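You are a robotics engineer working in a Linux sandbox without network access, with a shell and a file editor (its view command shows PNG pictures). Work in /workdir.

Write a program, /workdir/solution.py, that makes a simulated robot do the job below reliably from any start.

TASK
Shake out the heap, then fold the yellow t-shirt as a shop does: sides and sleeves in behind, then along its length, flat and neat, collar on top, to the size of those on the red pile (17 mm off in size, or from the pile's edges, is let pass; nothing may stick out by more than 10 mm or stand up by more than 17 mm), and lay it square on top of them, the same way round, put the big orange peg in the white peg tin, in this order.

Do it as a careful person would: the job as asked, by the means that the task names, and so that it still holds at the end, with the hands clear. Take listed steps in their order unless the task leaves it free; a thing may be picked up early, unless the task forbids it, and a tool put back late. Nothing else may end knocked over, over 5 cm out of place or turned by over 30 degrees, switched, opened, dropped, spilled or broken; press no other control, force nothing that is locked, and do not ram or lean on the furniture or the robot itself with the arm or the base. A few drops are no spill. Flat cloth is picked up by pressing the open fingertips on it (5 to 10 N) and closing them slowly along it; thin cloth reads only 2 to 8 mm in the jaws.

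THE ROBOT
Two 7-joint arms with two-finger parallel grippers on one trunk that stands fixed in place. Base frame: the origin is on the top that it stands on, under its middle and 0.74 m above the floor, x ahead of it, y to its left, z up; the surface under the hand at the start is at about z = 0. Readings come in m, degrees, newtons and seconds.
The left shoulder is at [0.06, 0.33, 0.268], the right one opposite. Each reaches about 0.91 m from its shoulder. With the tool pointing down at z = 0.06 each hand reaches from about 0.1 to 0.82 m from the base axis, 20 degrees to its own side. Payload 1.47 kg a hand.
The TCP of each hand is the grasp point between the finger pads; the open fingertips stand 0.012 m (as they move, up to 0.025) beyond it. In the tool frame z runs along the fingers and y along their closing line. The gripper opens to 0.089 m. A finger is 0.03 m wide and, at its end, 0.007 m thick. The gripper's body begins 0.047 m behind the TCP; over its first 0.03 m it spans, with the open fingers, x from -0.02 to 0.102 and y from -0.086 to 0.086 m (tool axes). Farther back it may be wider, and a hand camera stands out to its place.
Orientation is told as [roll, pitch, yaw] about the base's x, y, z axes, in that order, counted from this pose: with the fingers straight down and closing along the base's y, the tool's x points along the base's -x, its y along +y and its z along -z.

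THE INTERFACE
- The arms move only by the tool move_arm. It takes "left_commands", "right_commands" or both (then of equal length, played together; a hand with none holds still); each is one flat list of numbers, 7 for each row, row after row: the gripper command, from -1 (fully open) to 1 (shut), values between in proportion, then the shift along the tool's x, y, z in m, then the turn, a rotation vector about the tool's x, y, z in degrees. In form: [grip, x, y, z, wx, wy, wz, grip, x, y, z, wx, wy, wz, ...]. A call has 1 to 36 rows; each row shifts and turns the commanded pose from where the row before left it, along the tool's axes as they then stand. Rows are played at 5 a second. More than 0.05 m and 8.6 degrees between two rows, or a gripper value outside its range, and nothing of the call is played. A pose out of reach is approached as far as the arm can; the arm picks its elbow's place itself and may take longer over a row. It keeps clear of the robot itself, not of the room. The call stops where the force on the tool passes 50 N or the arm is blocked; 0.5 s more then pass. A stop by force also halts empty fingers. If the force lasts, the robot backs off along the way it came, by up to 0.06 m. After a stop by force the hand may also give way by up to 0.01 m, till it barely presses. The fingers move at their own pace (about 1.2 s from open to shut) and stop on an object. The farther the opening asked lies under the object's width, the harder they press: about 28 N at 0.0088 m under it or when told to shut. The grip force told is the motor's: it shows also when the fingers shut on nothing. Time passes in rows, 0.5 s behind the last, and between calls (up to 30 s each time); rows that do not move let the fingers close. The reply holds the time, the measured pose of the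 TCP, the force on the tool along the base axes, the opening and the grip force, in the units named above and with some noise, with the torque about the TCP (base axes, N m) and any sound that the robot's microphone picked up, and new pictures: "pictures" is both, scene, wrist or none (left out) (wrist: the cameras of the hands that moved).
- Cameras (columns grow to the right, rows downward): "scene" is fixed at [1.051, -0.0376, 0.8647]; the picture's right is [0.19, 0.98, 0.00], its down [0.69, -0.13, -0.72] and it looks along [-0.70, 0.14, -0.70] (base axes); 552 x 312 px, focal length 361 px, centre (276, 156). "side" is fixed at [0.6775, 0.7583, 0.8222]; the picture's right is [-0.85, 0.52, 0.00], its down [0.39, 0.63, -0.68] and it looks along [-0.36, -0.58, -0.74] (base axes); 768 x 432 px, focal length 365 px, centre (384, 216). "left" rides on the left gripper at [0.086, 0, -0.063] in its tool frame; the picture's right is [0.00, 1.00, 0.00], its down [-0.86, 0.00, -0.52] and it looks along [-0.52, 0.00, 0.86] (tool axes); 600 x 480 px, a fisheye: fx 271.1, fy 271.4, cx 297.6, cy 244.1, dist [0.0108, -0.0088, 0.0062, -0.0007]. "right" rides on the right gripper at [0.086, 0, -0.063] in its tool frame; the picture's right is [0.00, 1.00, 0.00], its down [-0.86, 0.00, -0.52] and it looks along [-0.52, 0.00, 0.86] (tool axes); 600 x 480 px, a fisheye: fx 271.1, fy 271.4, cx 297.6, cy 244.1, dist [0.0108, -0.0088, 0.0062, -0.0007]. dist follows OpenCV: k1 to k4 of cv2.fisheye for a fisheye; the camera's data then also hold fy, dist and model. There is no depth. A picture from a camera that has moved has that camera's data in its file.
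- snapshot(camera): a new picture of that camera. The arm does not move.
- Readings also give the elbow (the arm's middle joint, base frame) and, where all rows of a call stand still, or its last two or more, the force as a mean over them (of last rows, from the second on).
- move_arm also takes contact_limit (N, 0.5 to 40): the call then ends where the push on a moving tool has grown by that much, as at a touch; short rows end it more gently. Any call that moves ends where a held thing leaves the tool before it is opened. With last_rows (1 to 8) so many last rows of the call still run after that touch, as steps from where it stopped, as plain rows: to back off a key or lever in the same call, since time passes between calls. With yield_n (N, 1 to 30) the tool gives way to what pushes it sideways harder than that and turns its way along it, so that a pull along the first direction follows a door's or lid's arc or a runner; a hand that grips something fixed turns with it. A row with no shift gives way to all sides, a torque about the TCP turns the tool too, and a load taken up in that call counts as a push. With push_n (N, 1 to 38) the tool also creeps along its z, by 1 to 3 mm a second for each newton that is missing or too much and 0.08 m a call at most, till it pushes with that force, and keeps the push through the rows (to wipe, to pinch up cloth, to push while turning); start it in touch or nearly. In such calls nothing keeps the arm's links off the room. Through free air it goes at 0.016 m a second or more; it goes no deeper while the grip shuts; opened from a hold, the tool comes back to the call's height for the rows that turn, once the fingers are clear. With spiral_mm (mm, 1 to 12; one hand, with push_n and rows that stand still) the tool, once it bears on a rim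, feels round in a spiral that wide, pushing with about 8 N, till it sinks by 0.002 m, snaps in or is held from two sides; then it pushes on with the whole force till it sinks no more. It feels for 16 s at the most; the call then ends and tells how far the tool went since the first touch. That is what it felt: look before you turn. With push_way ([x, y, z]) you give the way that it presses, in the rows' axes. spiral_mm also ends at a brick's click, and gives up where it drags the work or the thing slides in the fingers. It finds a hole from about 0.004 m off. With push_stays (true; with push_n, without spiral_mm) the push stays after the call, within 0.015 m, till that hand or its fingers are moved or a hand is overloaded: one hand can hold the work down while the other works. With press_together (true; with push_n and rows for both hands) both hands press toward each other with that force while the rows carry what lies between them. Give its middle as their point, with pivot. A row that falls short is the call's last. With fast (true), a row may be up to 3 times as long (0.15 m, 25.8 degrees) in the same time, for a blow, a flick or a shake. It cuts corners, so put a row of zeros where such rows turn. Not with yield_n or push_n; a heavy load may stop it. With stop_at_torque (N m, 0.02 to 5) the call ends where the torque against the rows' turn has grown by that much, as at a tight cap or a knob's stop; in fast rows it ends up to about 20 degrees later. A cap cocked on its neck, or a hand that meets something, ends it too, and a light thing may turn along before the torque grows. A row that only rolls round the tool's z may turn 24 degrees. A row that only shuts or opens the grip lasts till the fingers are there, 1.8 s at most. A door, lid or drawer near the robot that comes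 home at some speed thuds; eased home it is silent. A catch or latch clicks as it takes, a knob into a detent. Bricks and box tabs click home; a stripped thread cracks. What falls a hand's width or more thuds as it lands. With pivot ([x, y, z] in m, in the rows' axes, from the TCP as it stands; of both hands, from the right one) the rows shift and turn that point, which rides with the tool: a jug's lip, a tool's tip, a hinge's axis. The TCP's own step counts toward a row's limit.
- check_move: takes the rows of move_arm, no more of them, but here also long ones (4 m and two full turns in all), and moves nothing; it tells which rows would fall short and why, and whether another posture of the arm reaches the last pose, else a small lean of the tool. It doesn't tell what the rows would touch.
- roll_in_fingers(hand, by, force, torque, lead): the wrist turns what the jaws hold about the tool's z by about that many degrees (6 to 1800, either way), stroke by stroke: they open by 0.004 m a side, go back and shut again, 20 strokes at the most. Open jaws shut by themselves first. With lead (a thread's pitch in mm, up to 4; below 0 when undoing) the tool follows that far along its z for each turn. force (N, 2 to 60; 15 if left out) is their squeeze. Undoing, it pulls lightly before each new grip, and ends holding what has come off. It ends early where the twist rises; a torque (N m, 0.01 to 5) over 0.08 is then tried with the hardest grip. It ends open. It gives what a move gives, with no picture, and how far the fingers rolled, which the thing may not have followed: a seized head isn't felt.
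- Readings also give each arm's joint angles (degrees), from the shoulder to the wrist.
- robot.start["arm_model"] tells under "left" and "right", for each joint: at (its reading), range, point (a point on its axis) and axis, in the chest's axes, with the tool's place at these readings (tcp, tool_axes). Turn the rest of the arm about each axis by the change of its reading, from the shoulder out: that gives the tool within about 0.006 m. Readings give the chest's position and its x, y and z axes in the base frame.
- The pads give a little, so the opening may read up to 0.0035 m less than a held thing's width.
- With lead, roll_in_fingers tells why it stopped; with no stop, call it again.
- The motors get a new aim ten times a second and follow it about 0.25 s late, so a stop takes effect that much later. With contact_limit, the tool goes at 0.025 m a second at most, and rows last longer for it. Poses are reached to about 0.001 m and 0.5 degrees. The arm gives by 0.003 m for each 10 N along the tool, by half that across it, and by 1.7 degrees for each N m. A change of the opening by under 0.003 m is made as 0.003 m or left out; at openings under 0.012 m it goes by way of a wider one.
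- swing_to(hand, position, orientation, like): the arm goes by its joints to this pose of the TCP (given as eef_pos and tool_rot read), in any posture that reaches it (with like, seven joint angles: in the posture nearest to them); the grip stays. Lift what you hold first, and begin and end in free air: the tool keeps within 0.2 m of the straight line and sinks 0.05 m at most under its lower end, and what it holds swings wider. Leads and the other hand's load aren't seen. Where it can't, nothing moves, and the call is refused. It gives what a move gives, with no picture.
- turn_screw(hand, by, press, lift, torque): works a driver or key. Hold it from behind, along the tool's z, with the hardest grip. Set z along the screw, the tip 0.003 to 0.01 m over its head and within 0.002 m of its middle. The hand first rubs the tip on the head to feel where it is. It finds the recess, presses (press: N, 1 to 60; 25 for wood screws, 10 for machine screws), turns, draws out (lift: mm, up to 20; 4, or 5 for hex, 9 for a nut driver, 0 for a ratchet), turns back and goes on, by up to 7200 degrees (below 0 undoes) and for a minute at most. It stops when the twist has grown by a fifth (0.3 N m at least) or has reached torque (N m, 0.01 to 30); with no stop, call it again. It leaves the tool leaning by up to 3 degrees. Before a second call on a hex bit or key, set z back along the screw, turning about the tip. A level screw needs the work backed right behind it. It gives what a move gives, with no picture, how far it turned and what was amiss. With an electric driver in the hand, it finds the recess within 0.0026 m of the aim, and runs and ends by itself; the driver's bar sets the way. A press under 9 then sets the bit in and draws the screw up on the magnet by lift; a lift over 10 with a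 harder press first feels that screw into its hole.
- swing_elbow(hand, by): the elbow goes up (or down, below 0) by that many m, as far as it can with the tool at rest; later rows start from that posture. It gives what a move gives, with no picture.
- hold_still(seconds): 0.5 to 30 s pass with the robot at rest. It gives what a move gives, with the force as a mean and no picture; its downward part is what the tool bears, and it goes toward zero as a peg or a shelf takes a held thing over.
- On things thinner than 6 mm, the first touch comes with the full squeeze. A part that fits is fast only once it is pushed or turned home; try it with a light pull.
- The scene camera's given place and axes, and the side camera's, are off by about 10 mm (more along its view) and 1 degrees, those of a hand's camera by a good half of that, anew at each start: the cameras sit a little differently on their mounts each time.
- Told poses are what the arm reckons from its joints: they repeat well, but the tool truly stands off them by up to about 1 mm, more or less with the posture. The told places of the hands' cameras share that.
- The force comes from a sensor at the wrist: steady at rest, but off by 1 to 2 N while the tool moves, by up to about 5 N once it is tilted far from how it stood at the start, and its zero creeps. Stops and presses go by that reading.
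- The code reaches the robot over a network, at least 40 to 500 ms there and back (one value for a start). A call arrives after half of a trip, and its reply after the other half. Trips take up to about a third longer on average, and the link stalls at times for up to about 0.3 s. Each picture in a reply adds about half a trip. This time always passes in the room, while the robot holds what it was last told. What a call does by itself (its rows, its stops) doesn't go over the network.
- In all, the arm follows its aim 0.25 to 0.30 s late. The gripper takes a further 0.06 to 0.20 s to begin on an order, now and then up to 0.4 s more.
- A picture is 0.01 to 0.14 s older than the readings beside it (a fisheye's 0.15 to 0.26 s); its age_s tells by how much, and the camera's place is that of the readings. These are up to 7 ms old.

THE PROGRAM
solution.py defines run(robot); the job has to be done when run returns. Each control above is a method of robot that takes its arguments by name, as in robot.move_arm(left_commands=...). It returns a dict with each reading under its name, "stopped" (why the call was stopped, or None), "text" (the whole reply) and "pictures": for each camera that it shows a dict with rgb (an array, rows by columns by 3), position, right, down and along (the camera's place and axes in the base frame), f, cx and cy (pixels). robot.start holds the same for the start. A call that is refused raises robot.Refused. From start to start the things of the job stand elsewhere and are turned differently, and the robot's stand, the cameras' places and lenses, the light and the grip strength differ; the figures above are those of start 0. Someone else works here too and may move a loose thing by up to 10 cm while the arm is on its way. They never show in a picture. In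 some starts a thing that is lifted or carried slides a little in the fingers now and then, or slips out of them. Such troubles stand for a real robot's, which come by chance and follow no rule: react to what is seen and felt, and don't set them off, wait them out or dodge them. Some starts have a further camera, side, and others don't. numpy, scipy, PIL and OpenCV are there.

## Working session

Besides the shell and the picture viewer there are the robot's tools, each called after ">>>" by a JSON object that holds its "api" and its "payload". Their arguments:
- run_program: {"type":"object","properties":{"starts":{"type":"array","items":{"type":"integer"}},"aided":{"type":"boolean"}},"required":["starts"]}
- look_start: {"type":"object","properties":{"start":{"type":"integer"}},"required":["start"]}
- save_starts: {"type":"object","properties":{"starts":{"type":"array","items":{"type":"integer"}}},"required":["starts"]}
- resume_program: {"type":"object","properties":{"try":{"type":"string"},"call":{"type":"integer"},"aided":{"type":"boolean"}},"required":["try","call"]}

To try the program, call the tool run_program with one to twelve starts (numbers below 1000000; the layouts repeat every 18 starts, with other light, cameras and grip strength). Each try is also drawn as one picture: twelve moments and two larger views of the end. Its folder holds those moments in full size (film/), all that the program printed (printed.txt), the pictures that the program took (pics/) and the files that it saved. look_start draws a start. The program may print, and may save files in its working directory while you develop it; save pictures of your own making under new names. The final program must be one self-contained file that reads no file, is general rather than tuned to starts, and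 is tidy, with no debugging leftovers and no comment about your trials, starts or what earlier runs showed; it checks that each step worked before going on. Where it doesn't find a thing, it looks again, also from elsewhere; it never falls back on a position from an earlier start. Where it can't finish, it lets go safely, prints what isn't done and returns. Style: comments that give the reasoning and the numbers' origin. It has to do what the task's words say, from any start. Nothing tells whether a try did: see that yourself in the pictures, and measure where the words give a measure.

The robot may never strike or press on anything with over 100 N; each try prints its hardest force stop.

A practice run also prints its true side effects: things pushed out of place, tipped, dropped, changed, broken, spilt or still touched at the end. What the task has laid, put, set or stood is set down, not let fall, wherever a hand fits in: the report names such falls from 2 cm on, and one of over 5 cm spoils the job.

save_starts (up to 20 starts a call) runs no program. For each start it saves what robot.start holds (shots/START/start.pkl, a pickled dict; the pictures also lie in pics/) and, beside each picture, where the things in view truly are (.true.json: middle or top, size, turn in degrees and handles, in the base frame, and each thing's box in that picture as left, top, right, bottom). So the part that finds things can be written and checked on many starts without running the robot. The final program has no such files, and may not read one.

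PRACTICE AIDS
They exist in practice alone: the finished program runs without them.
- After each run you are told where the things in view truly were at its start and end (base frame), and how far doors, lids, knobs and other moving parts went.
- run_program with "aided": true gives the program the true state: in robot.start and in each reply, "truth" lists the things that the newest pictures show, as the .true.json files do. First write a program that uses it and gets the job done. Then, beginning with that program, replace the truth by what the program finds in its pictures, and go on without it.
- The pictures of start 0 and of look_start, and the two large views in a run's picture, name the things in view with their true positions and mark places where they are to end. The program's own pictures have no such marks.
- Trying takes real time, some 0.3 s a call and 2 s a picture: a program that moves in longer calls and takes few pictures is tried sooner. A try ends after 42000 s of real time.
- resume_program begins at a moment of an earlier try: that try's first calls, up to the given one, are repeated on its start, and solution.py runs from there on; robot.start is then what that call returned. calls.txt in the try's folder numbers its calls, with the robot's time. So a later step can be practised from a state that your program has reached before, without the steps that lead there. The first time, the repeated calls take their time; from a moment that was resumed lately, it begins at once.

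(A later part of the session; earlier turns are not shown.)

View /workdir/view/fin036.png

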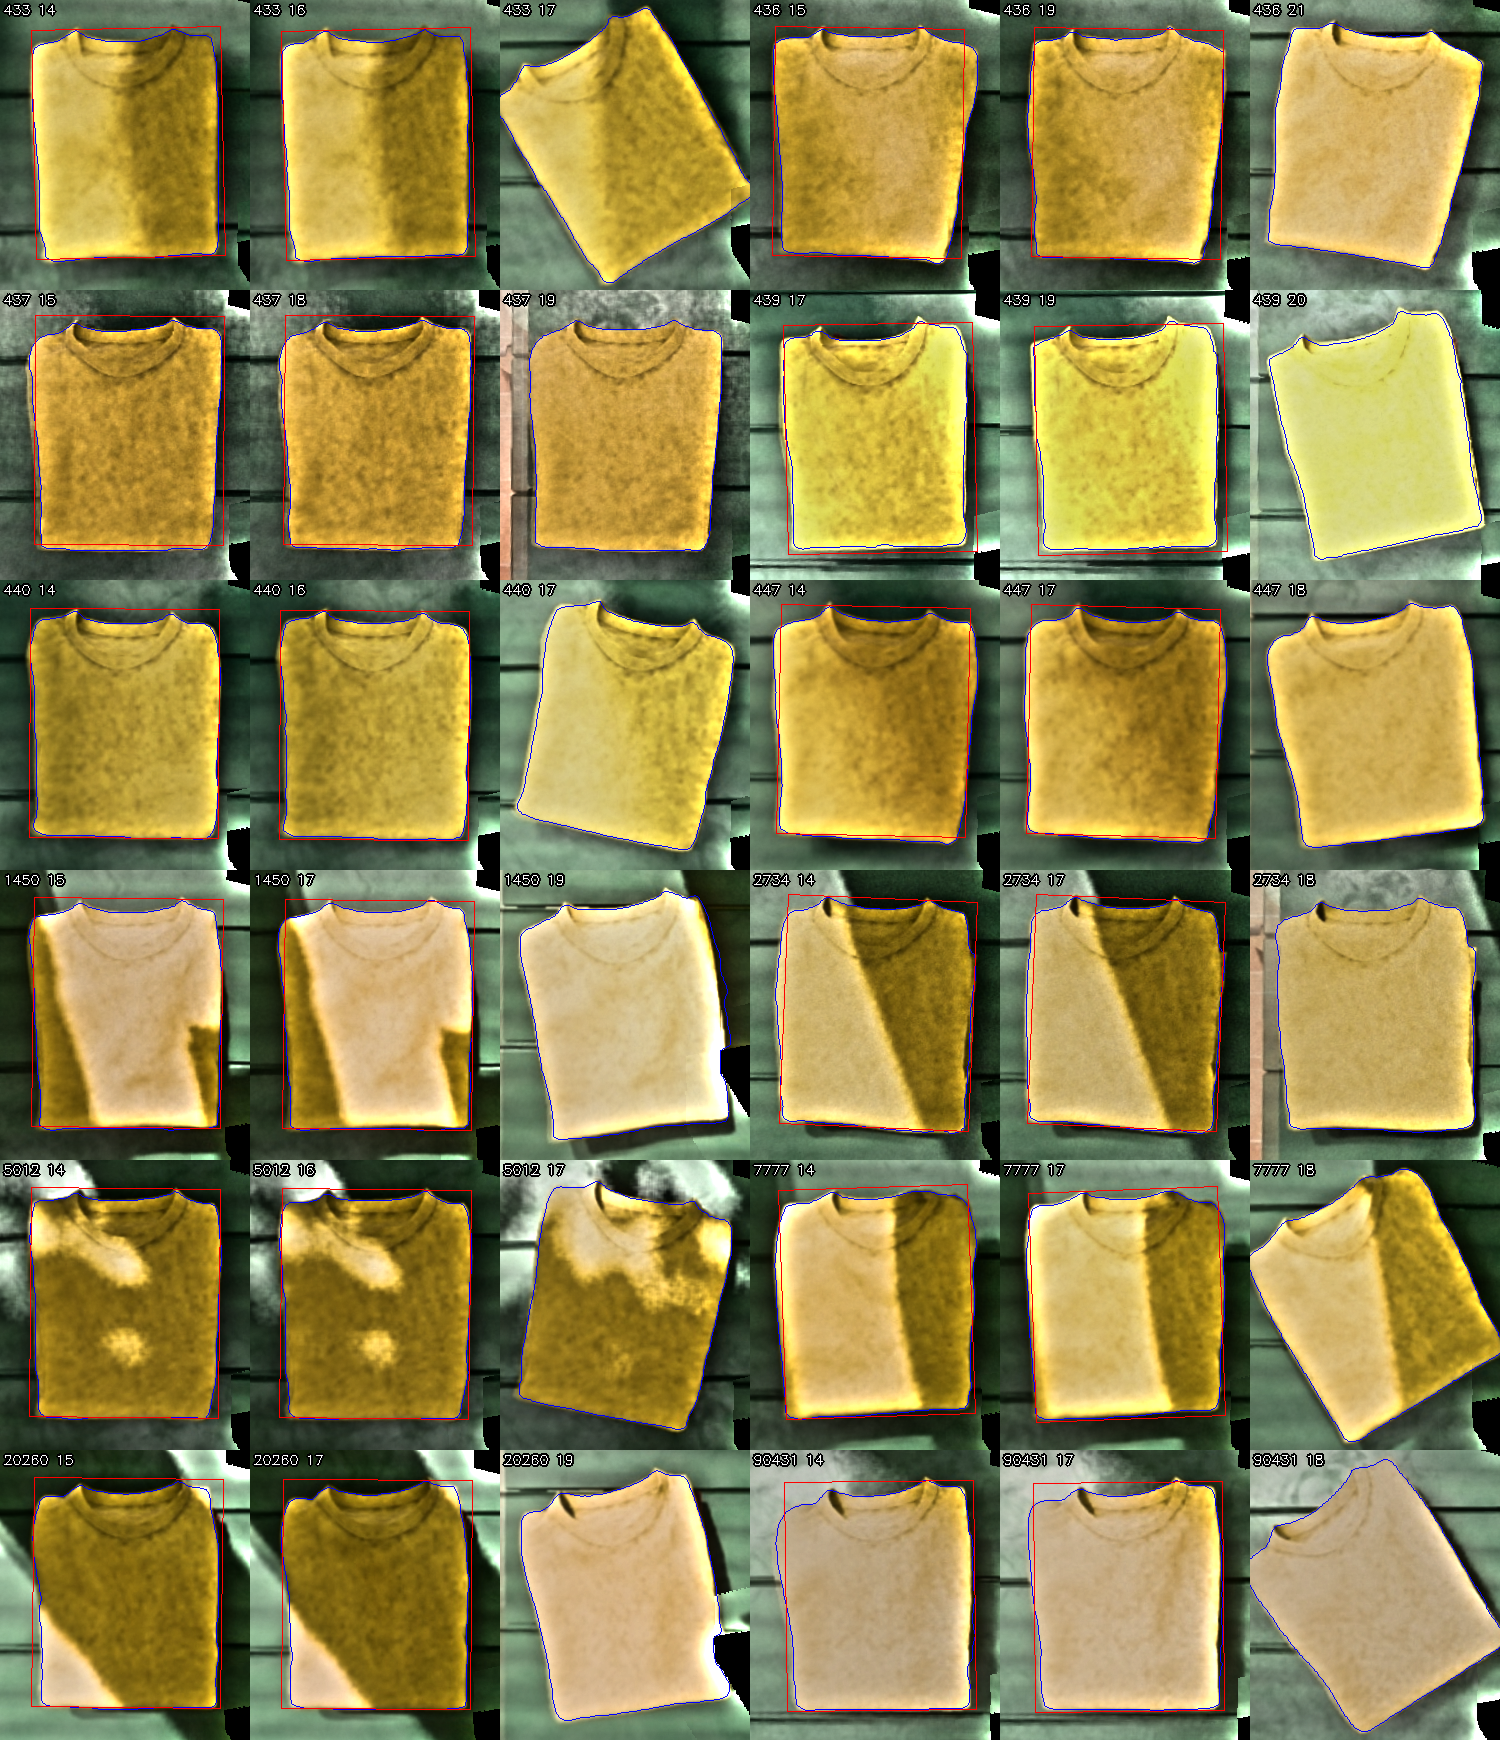

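View /workdir/view/hs036.png

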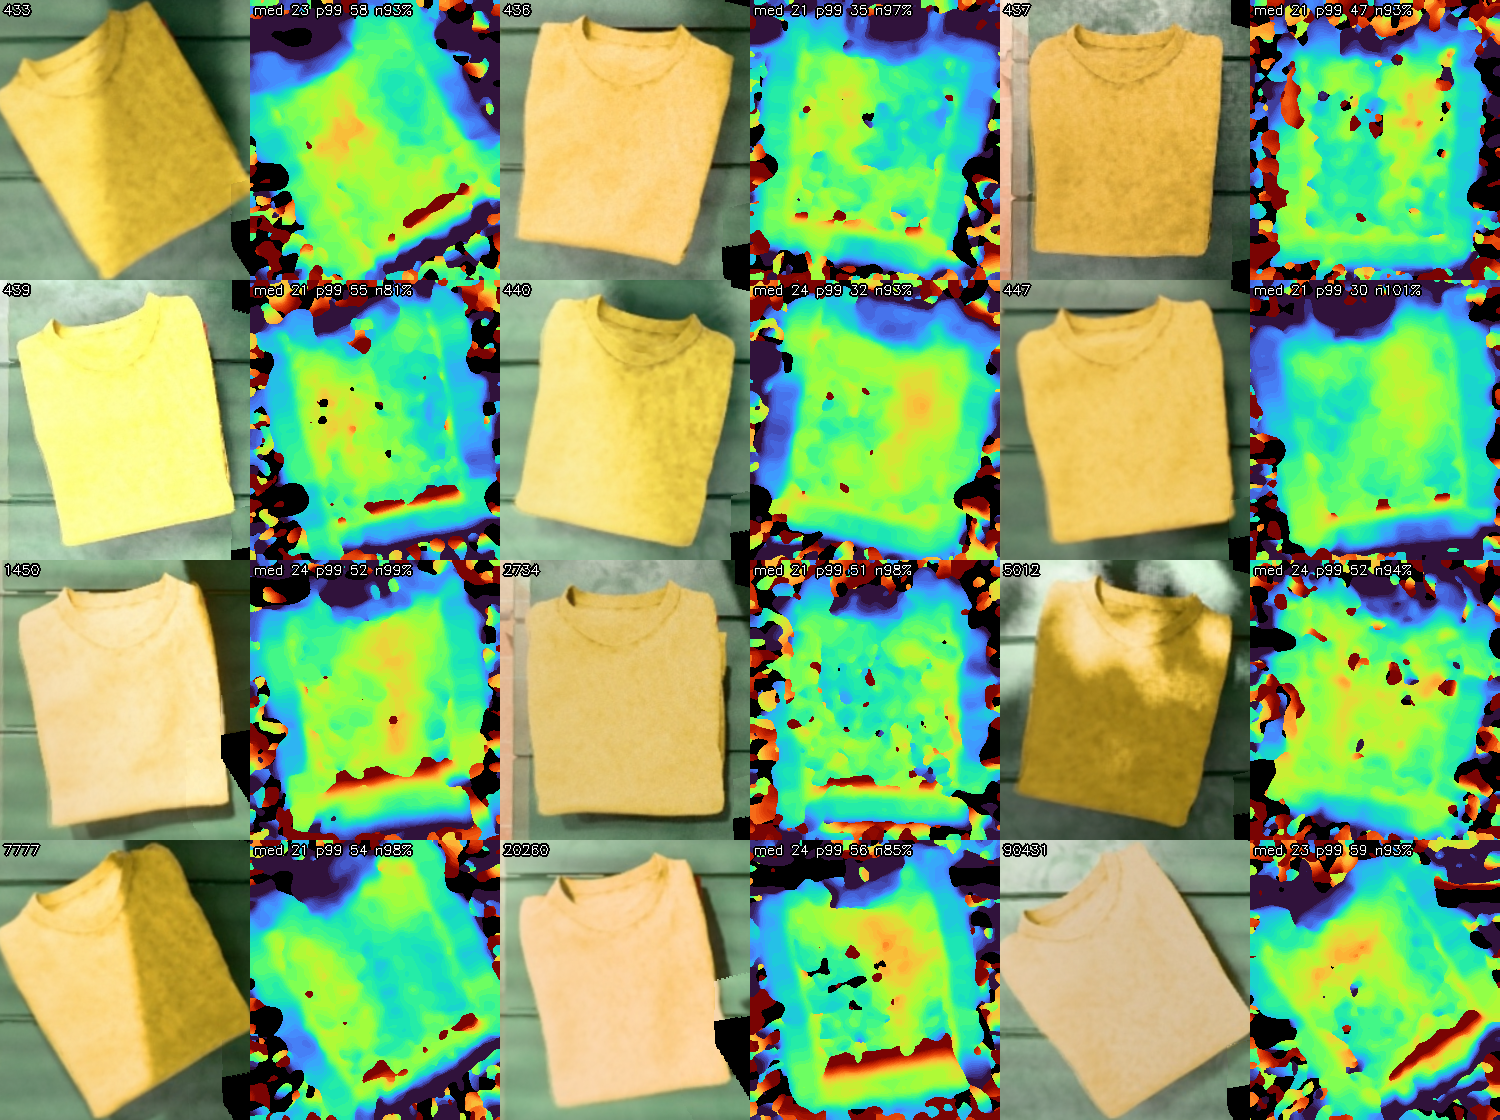

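```bash
cd /workdir; ls runs/036_start20260/pics | tail -32 | grep png | tr '\n' ' '; echo; ls runs/036_start437/pics | grep png | tail -18 | tr '\n' ' '; echo; ls runs/036_start20260/film runs/036_start1450/film | tr '\n' ' '; cat tools/hm.py | head -50
```

```text
171_left.png 172_left.png 174_left.png 176_left.png 186_left.png 187_left.png 195_left.png 196_left.png 198_right.png 199_right.png 201_right.png 202_right.png 205_right.png 209_right.png 214_right.png 215_right.png 
173_left.png 175_left.png 177_left.png 187_left.png 188_left.png 191_right.png 192_right.png 193_right.png 194_right.png 195_right.png 202_right.png 203_right.png 204_right.png 205_right.png 206_right.png 211_right.png 215_right.png 216_right.png 
runs/036_start1450/film: 00_0s.png 01_36s.png 02_59s.png 03_76s.png 04_101s.png 05_127s.png 06_165s.png 07_209s.png 08_263s.png 09_310s.png 10_386s.png 11_458s.png  runs/036_start20260/film: 00_0s.png 01_34s.png 02_52s.png 03_76s.png 04_101s.png 05_124s.png 06_157s.png 07_190s.png 08_237s.png 09_294s.png 10_344s.png 11_410s.png from kv import *
def heights(V, g, zs, win=4):
    cost=[]
    for z in zs:
        M=[]
        for v in V:
            rgb,seen=v.onto(g,z); a=np.log(rgb.astype(np.float32).sum(-1)+30); a=cv2.GaussianBlur(a,(0,0),0.7)-cv2.GaussianBlur(a,(0,0),4); M.append(a)
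        b=lambda x:cv2.GaussianBlur(x,(0,0),win)
        cost.append(b(M[0]*M[1])/np.sqrt(b(M[0]**2)*b(M[1]**2)+1e-9))
    C=np.array(cost); C=ndimage.gaussian_filter(C,(0.7,2,2))
    return zs[C.argmax(0)],C.max(0)
def show(f,floor=0,half=(0.15,0.13),cell=0.0008,centre=None):
    im,g,d=draw(f,half=half,cell=cell,edge=False,centre=centre); h,q=heights(d['V'],g,floor+np.arange(-0.002,0.06,0.001))
    c=cv2.applyColorMap(np.clip((h-floor)/0.05*255,0,255).astype(np.uint8),cv2.COLORMAP_TURBO); c[q<0.2]=0
    return im,c,h,q
if __name__=='__main__':
    ims=[]
    for f,fl in ((files(runs('017',[17])[0],'fold_length')[0],0),(files(runs('017',[17])[0],'_stack')[0],0.042),(files(runs('017',[17])[0],'_pat')[0],0.042)):
        im,c,h,q=show(f,fl,half=(0.15,0.14)); ims+=[im,c]
    for s in (2,3,9):
        f=files(runs('017',[s])[0],'fold_sides')[-1]; im,c,h,q=show(f,0,half=(0.225,0.21),cell=0.0012); ims+=[im,c]
    montage(ims,'/workdir/view/a.png',4,1.0,['']*len(ims))
```

View /workdir/runs/036_start20260/film.png

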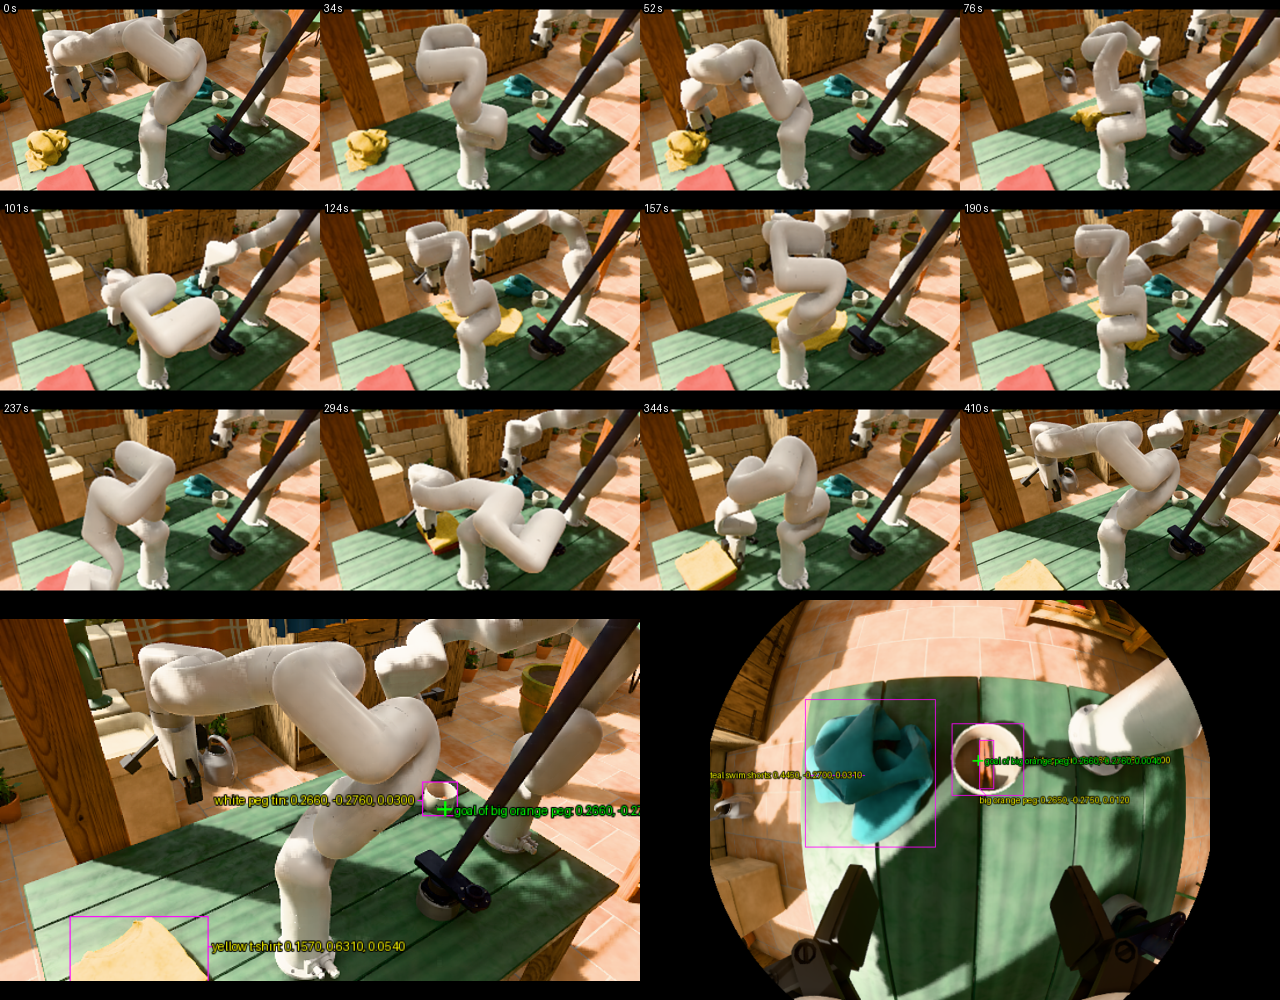

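```bash
cd /workdir; python3 - <<'E'
import cv2, numpy as np
a=cv2.imread('runs/036_start20260/film/10_344s.png'); h,w=a.shape[:2]; print(a.shape)
crop=cv2.resize(a[int(h*.62):, int(w*.05):int(w*.42)],(600,360),interpolation=cv2.INTER_CUBIC)
def p(r,n,sz=(450,360)):
    im=cv2.resize(cv2.imread(f'runs/036_start{r}/pics/{n}.png'),sz); cv2.putText(im,f'{r} {n}',(5,18),0,.55,(255,255,255),2); return im
top=np.hstack([crop,p(20260,'195_left'),p(20260,'196_left')])
mid=np.hstack([p(437,n,(375,300)) for n in ('193_right','195_right','202_right','204_right')])
low=np.hstack([p(437,n,(375,300)) for n in ('205_right','206_right','211_right','216_right')])
cv2.imwrite('view/b.png',np.vstack([top,mid,low]))
E
```

```text
(400, 640, 3)
```

View /workdir/view/b.png

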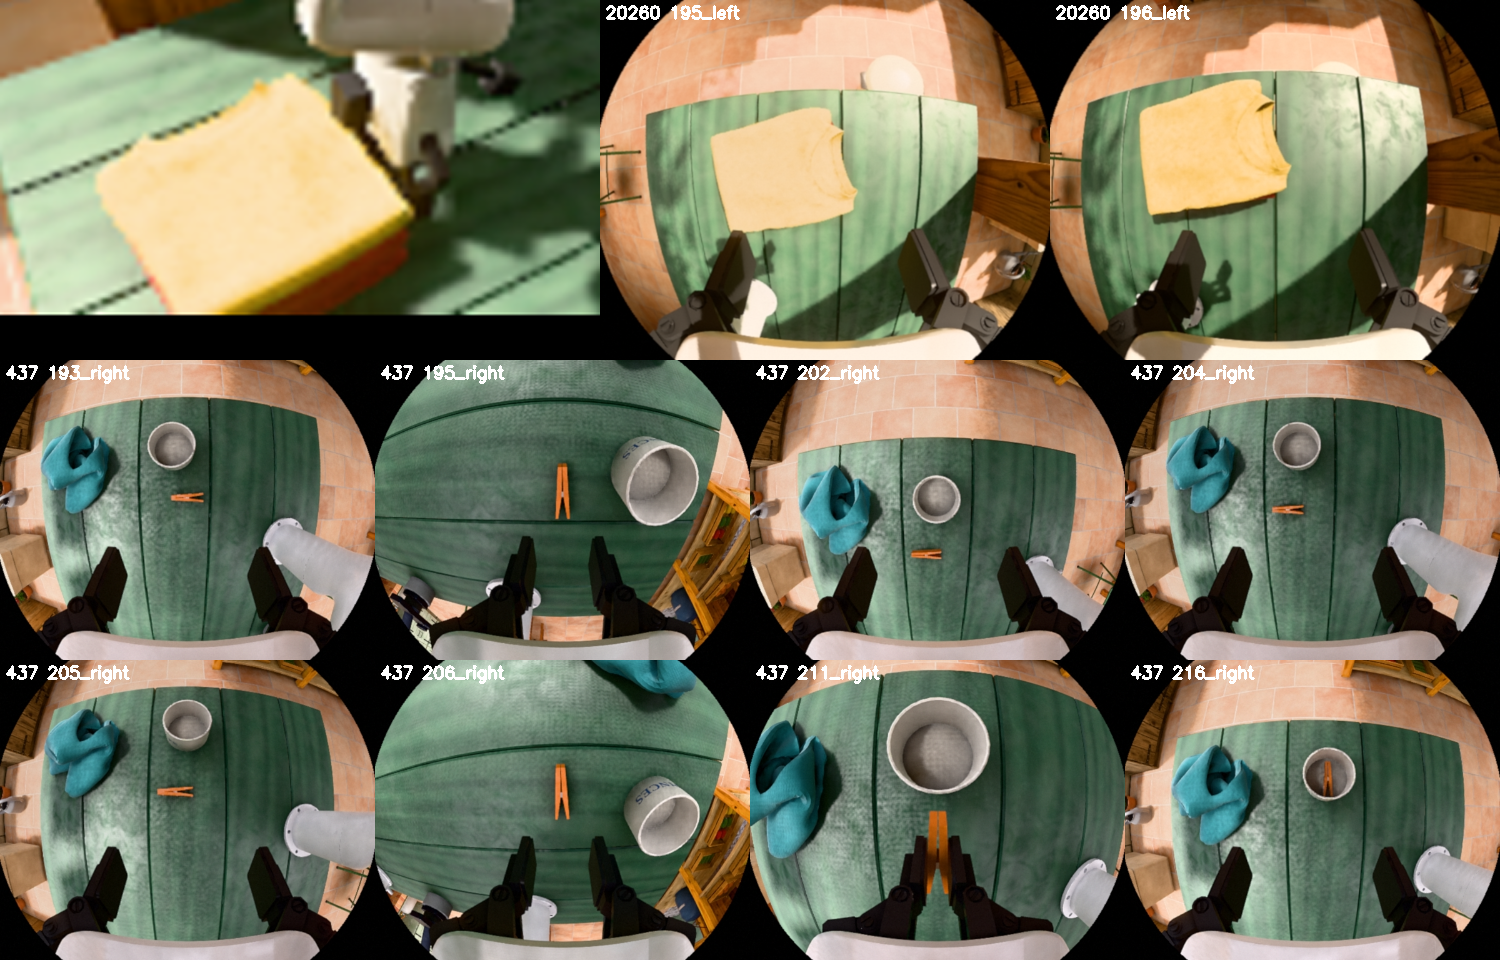

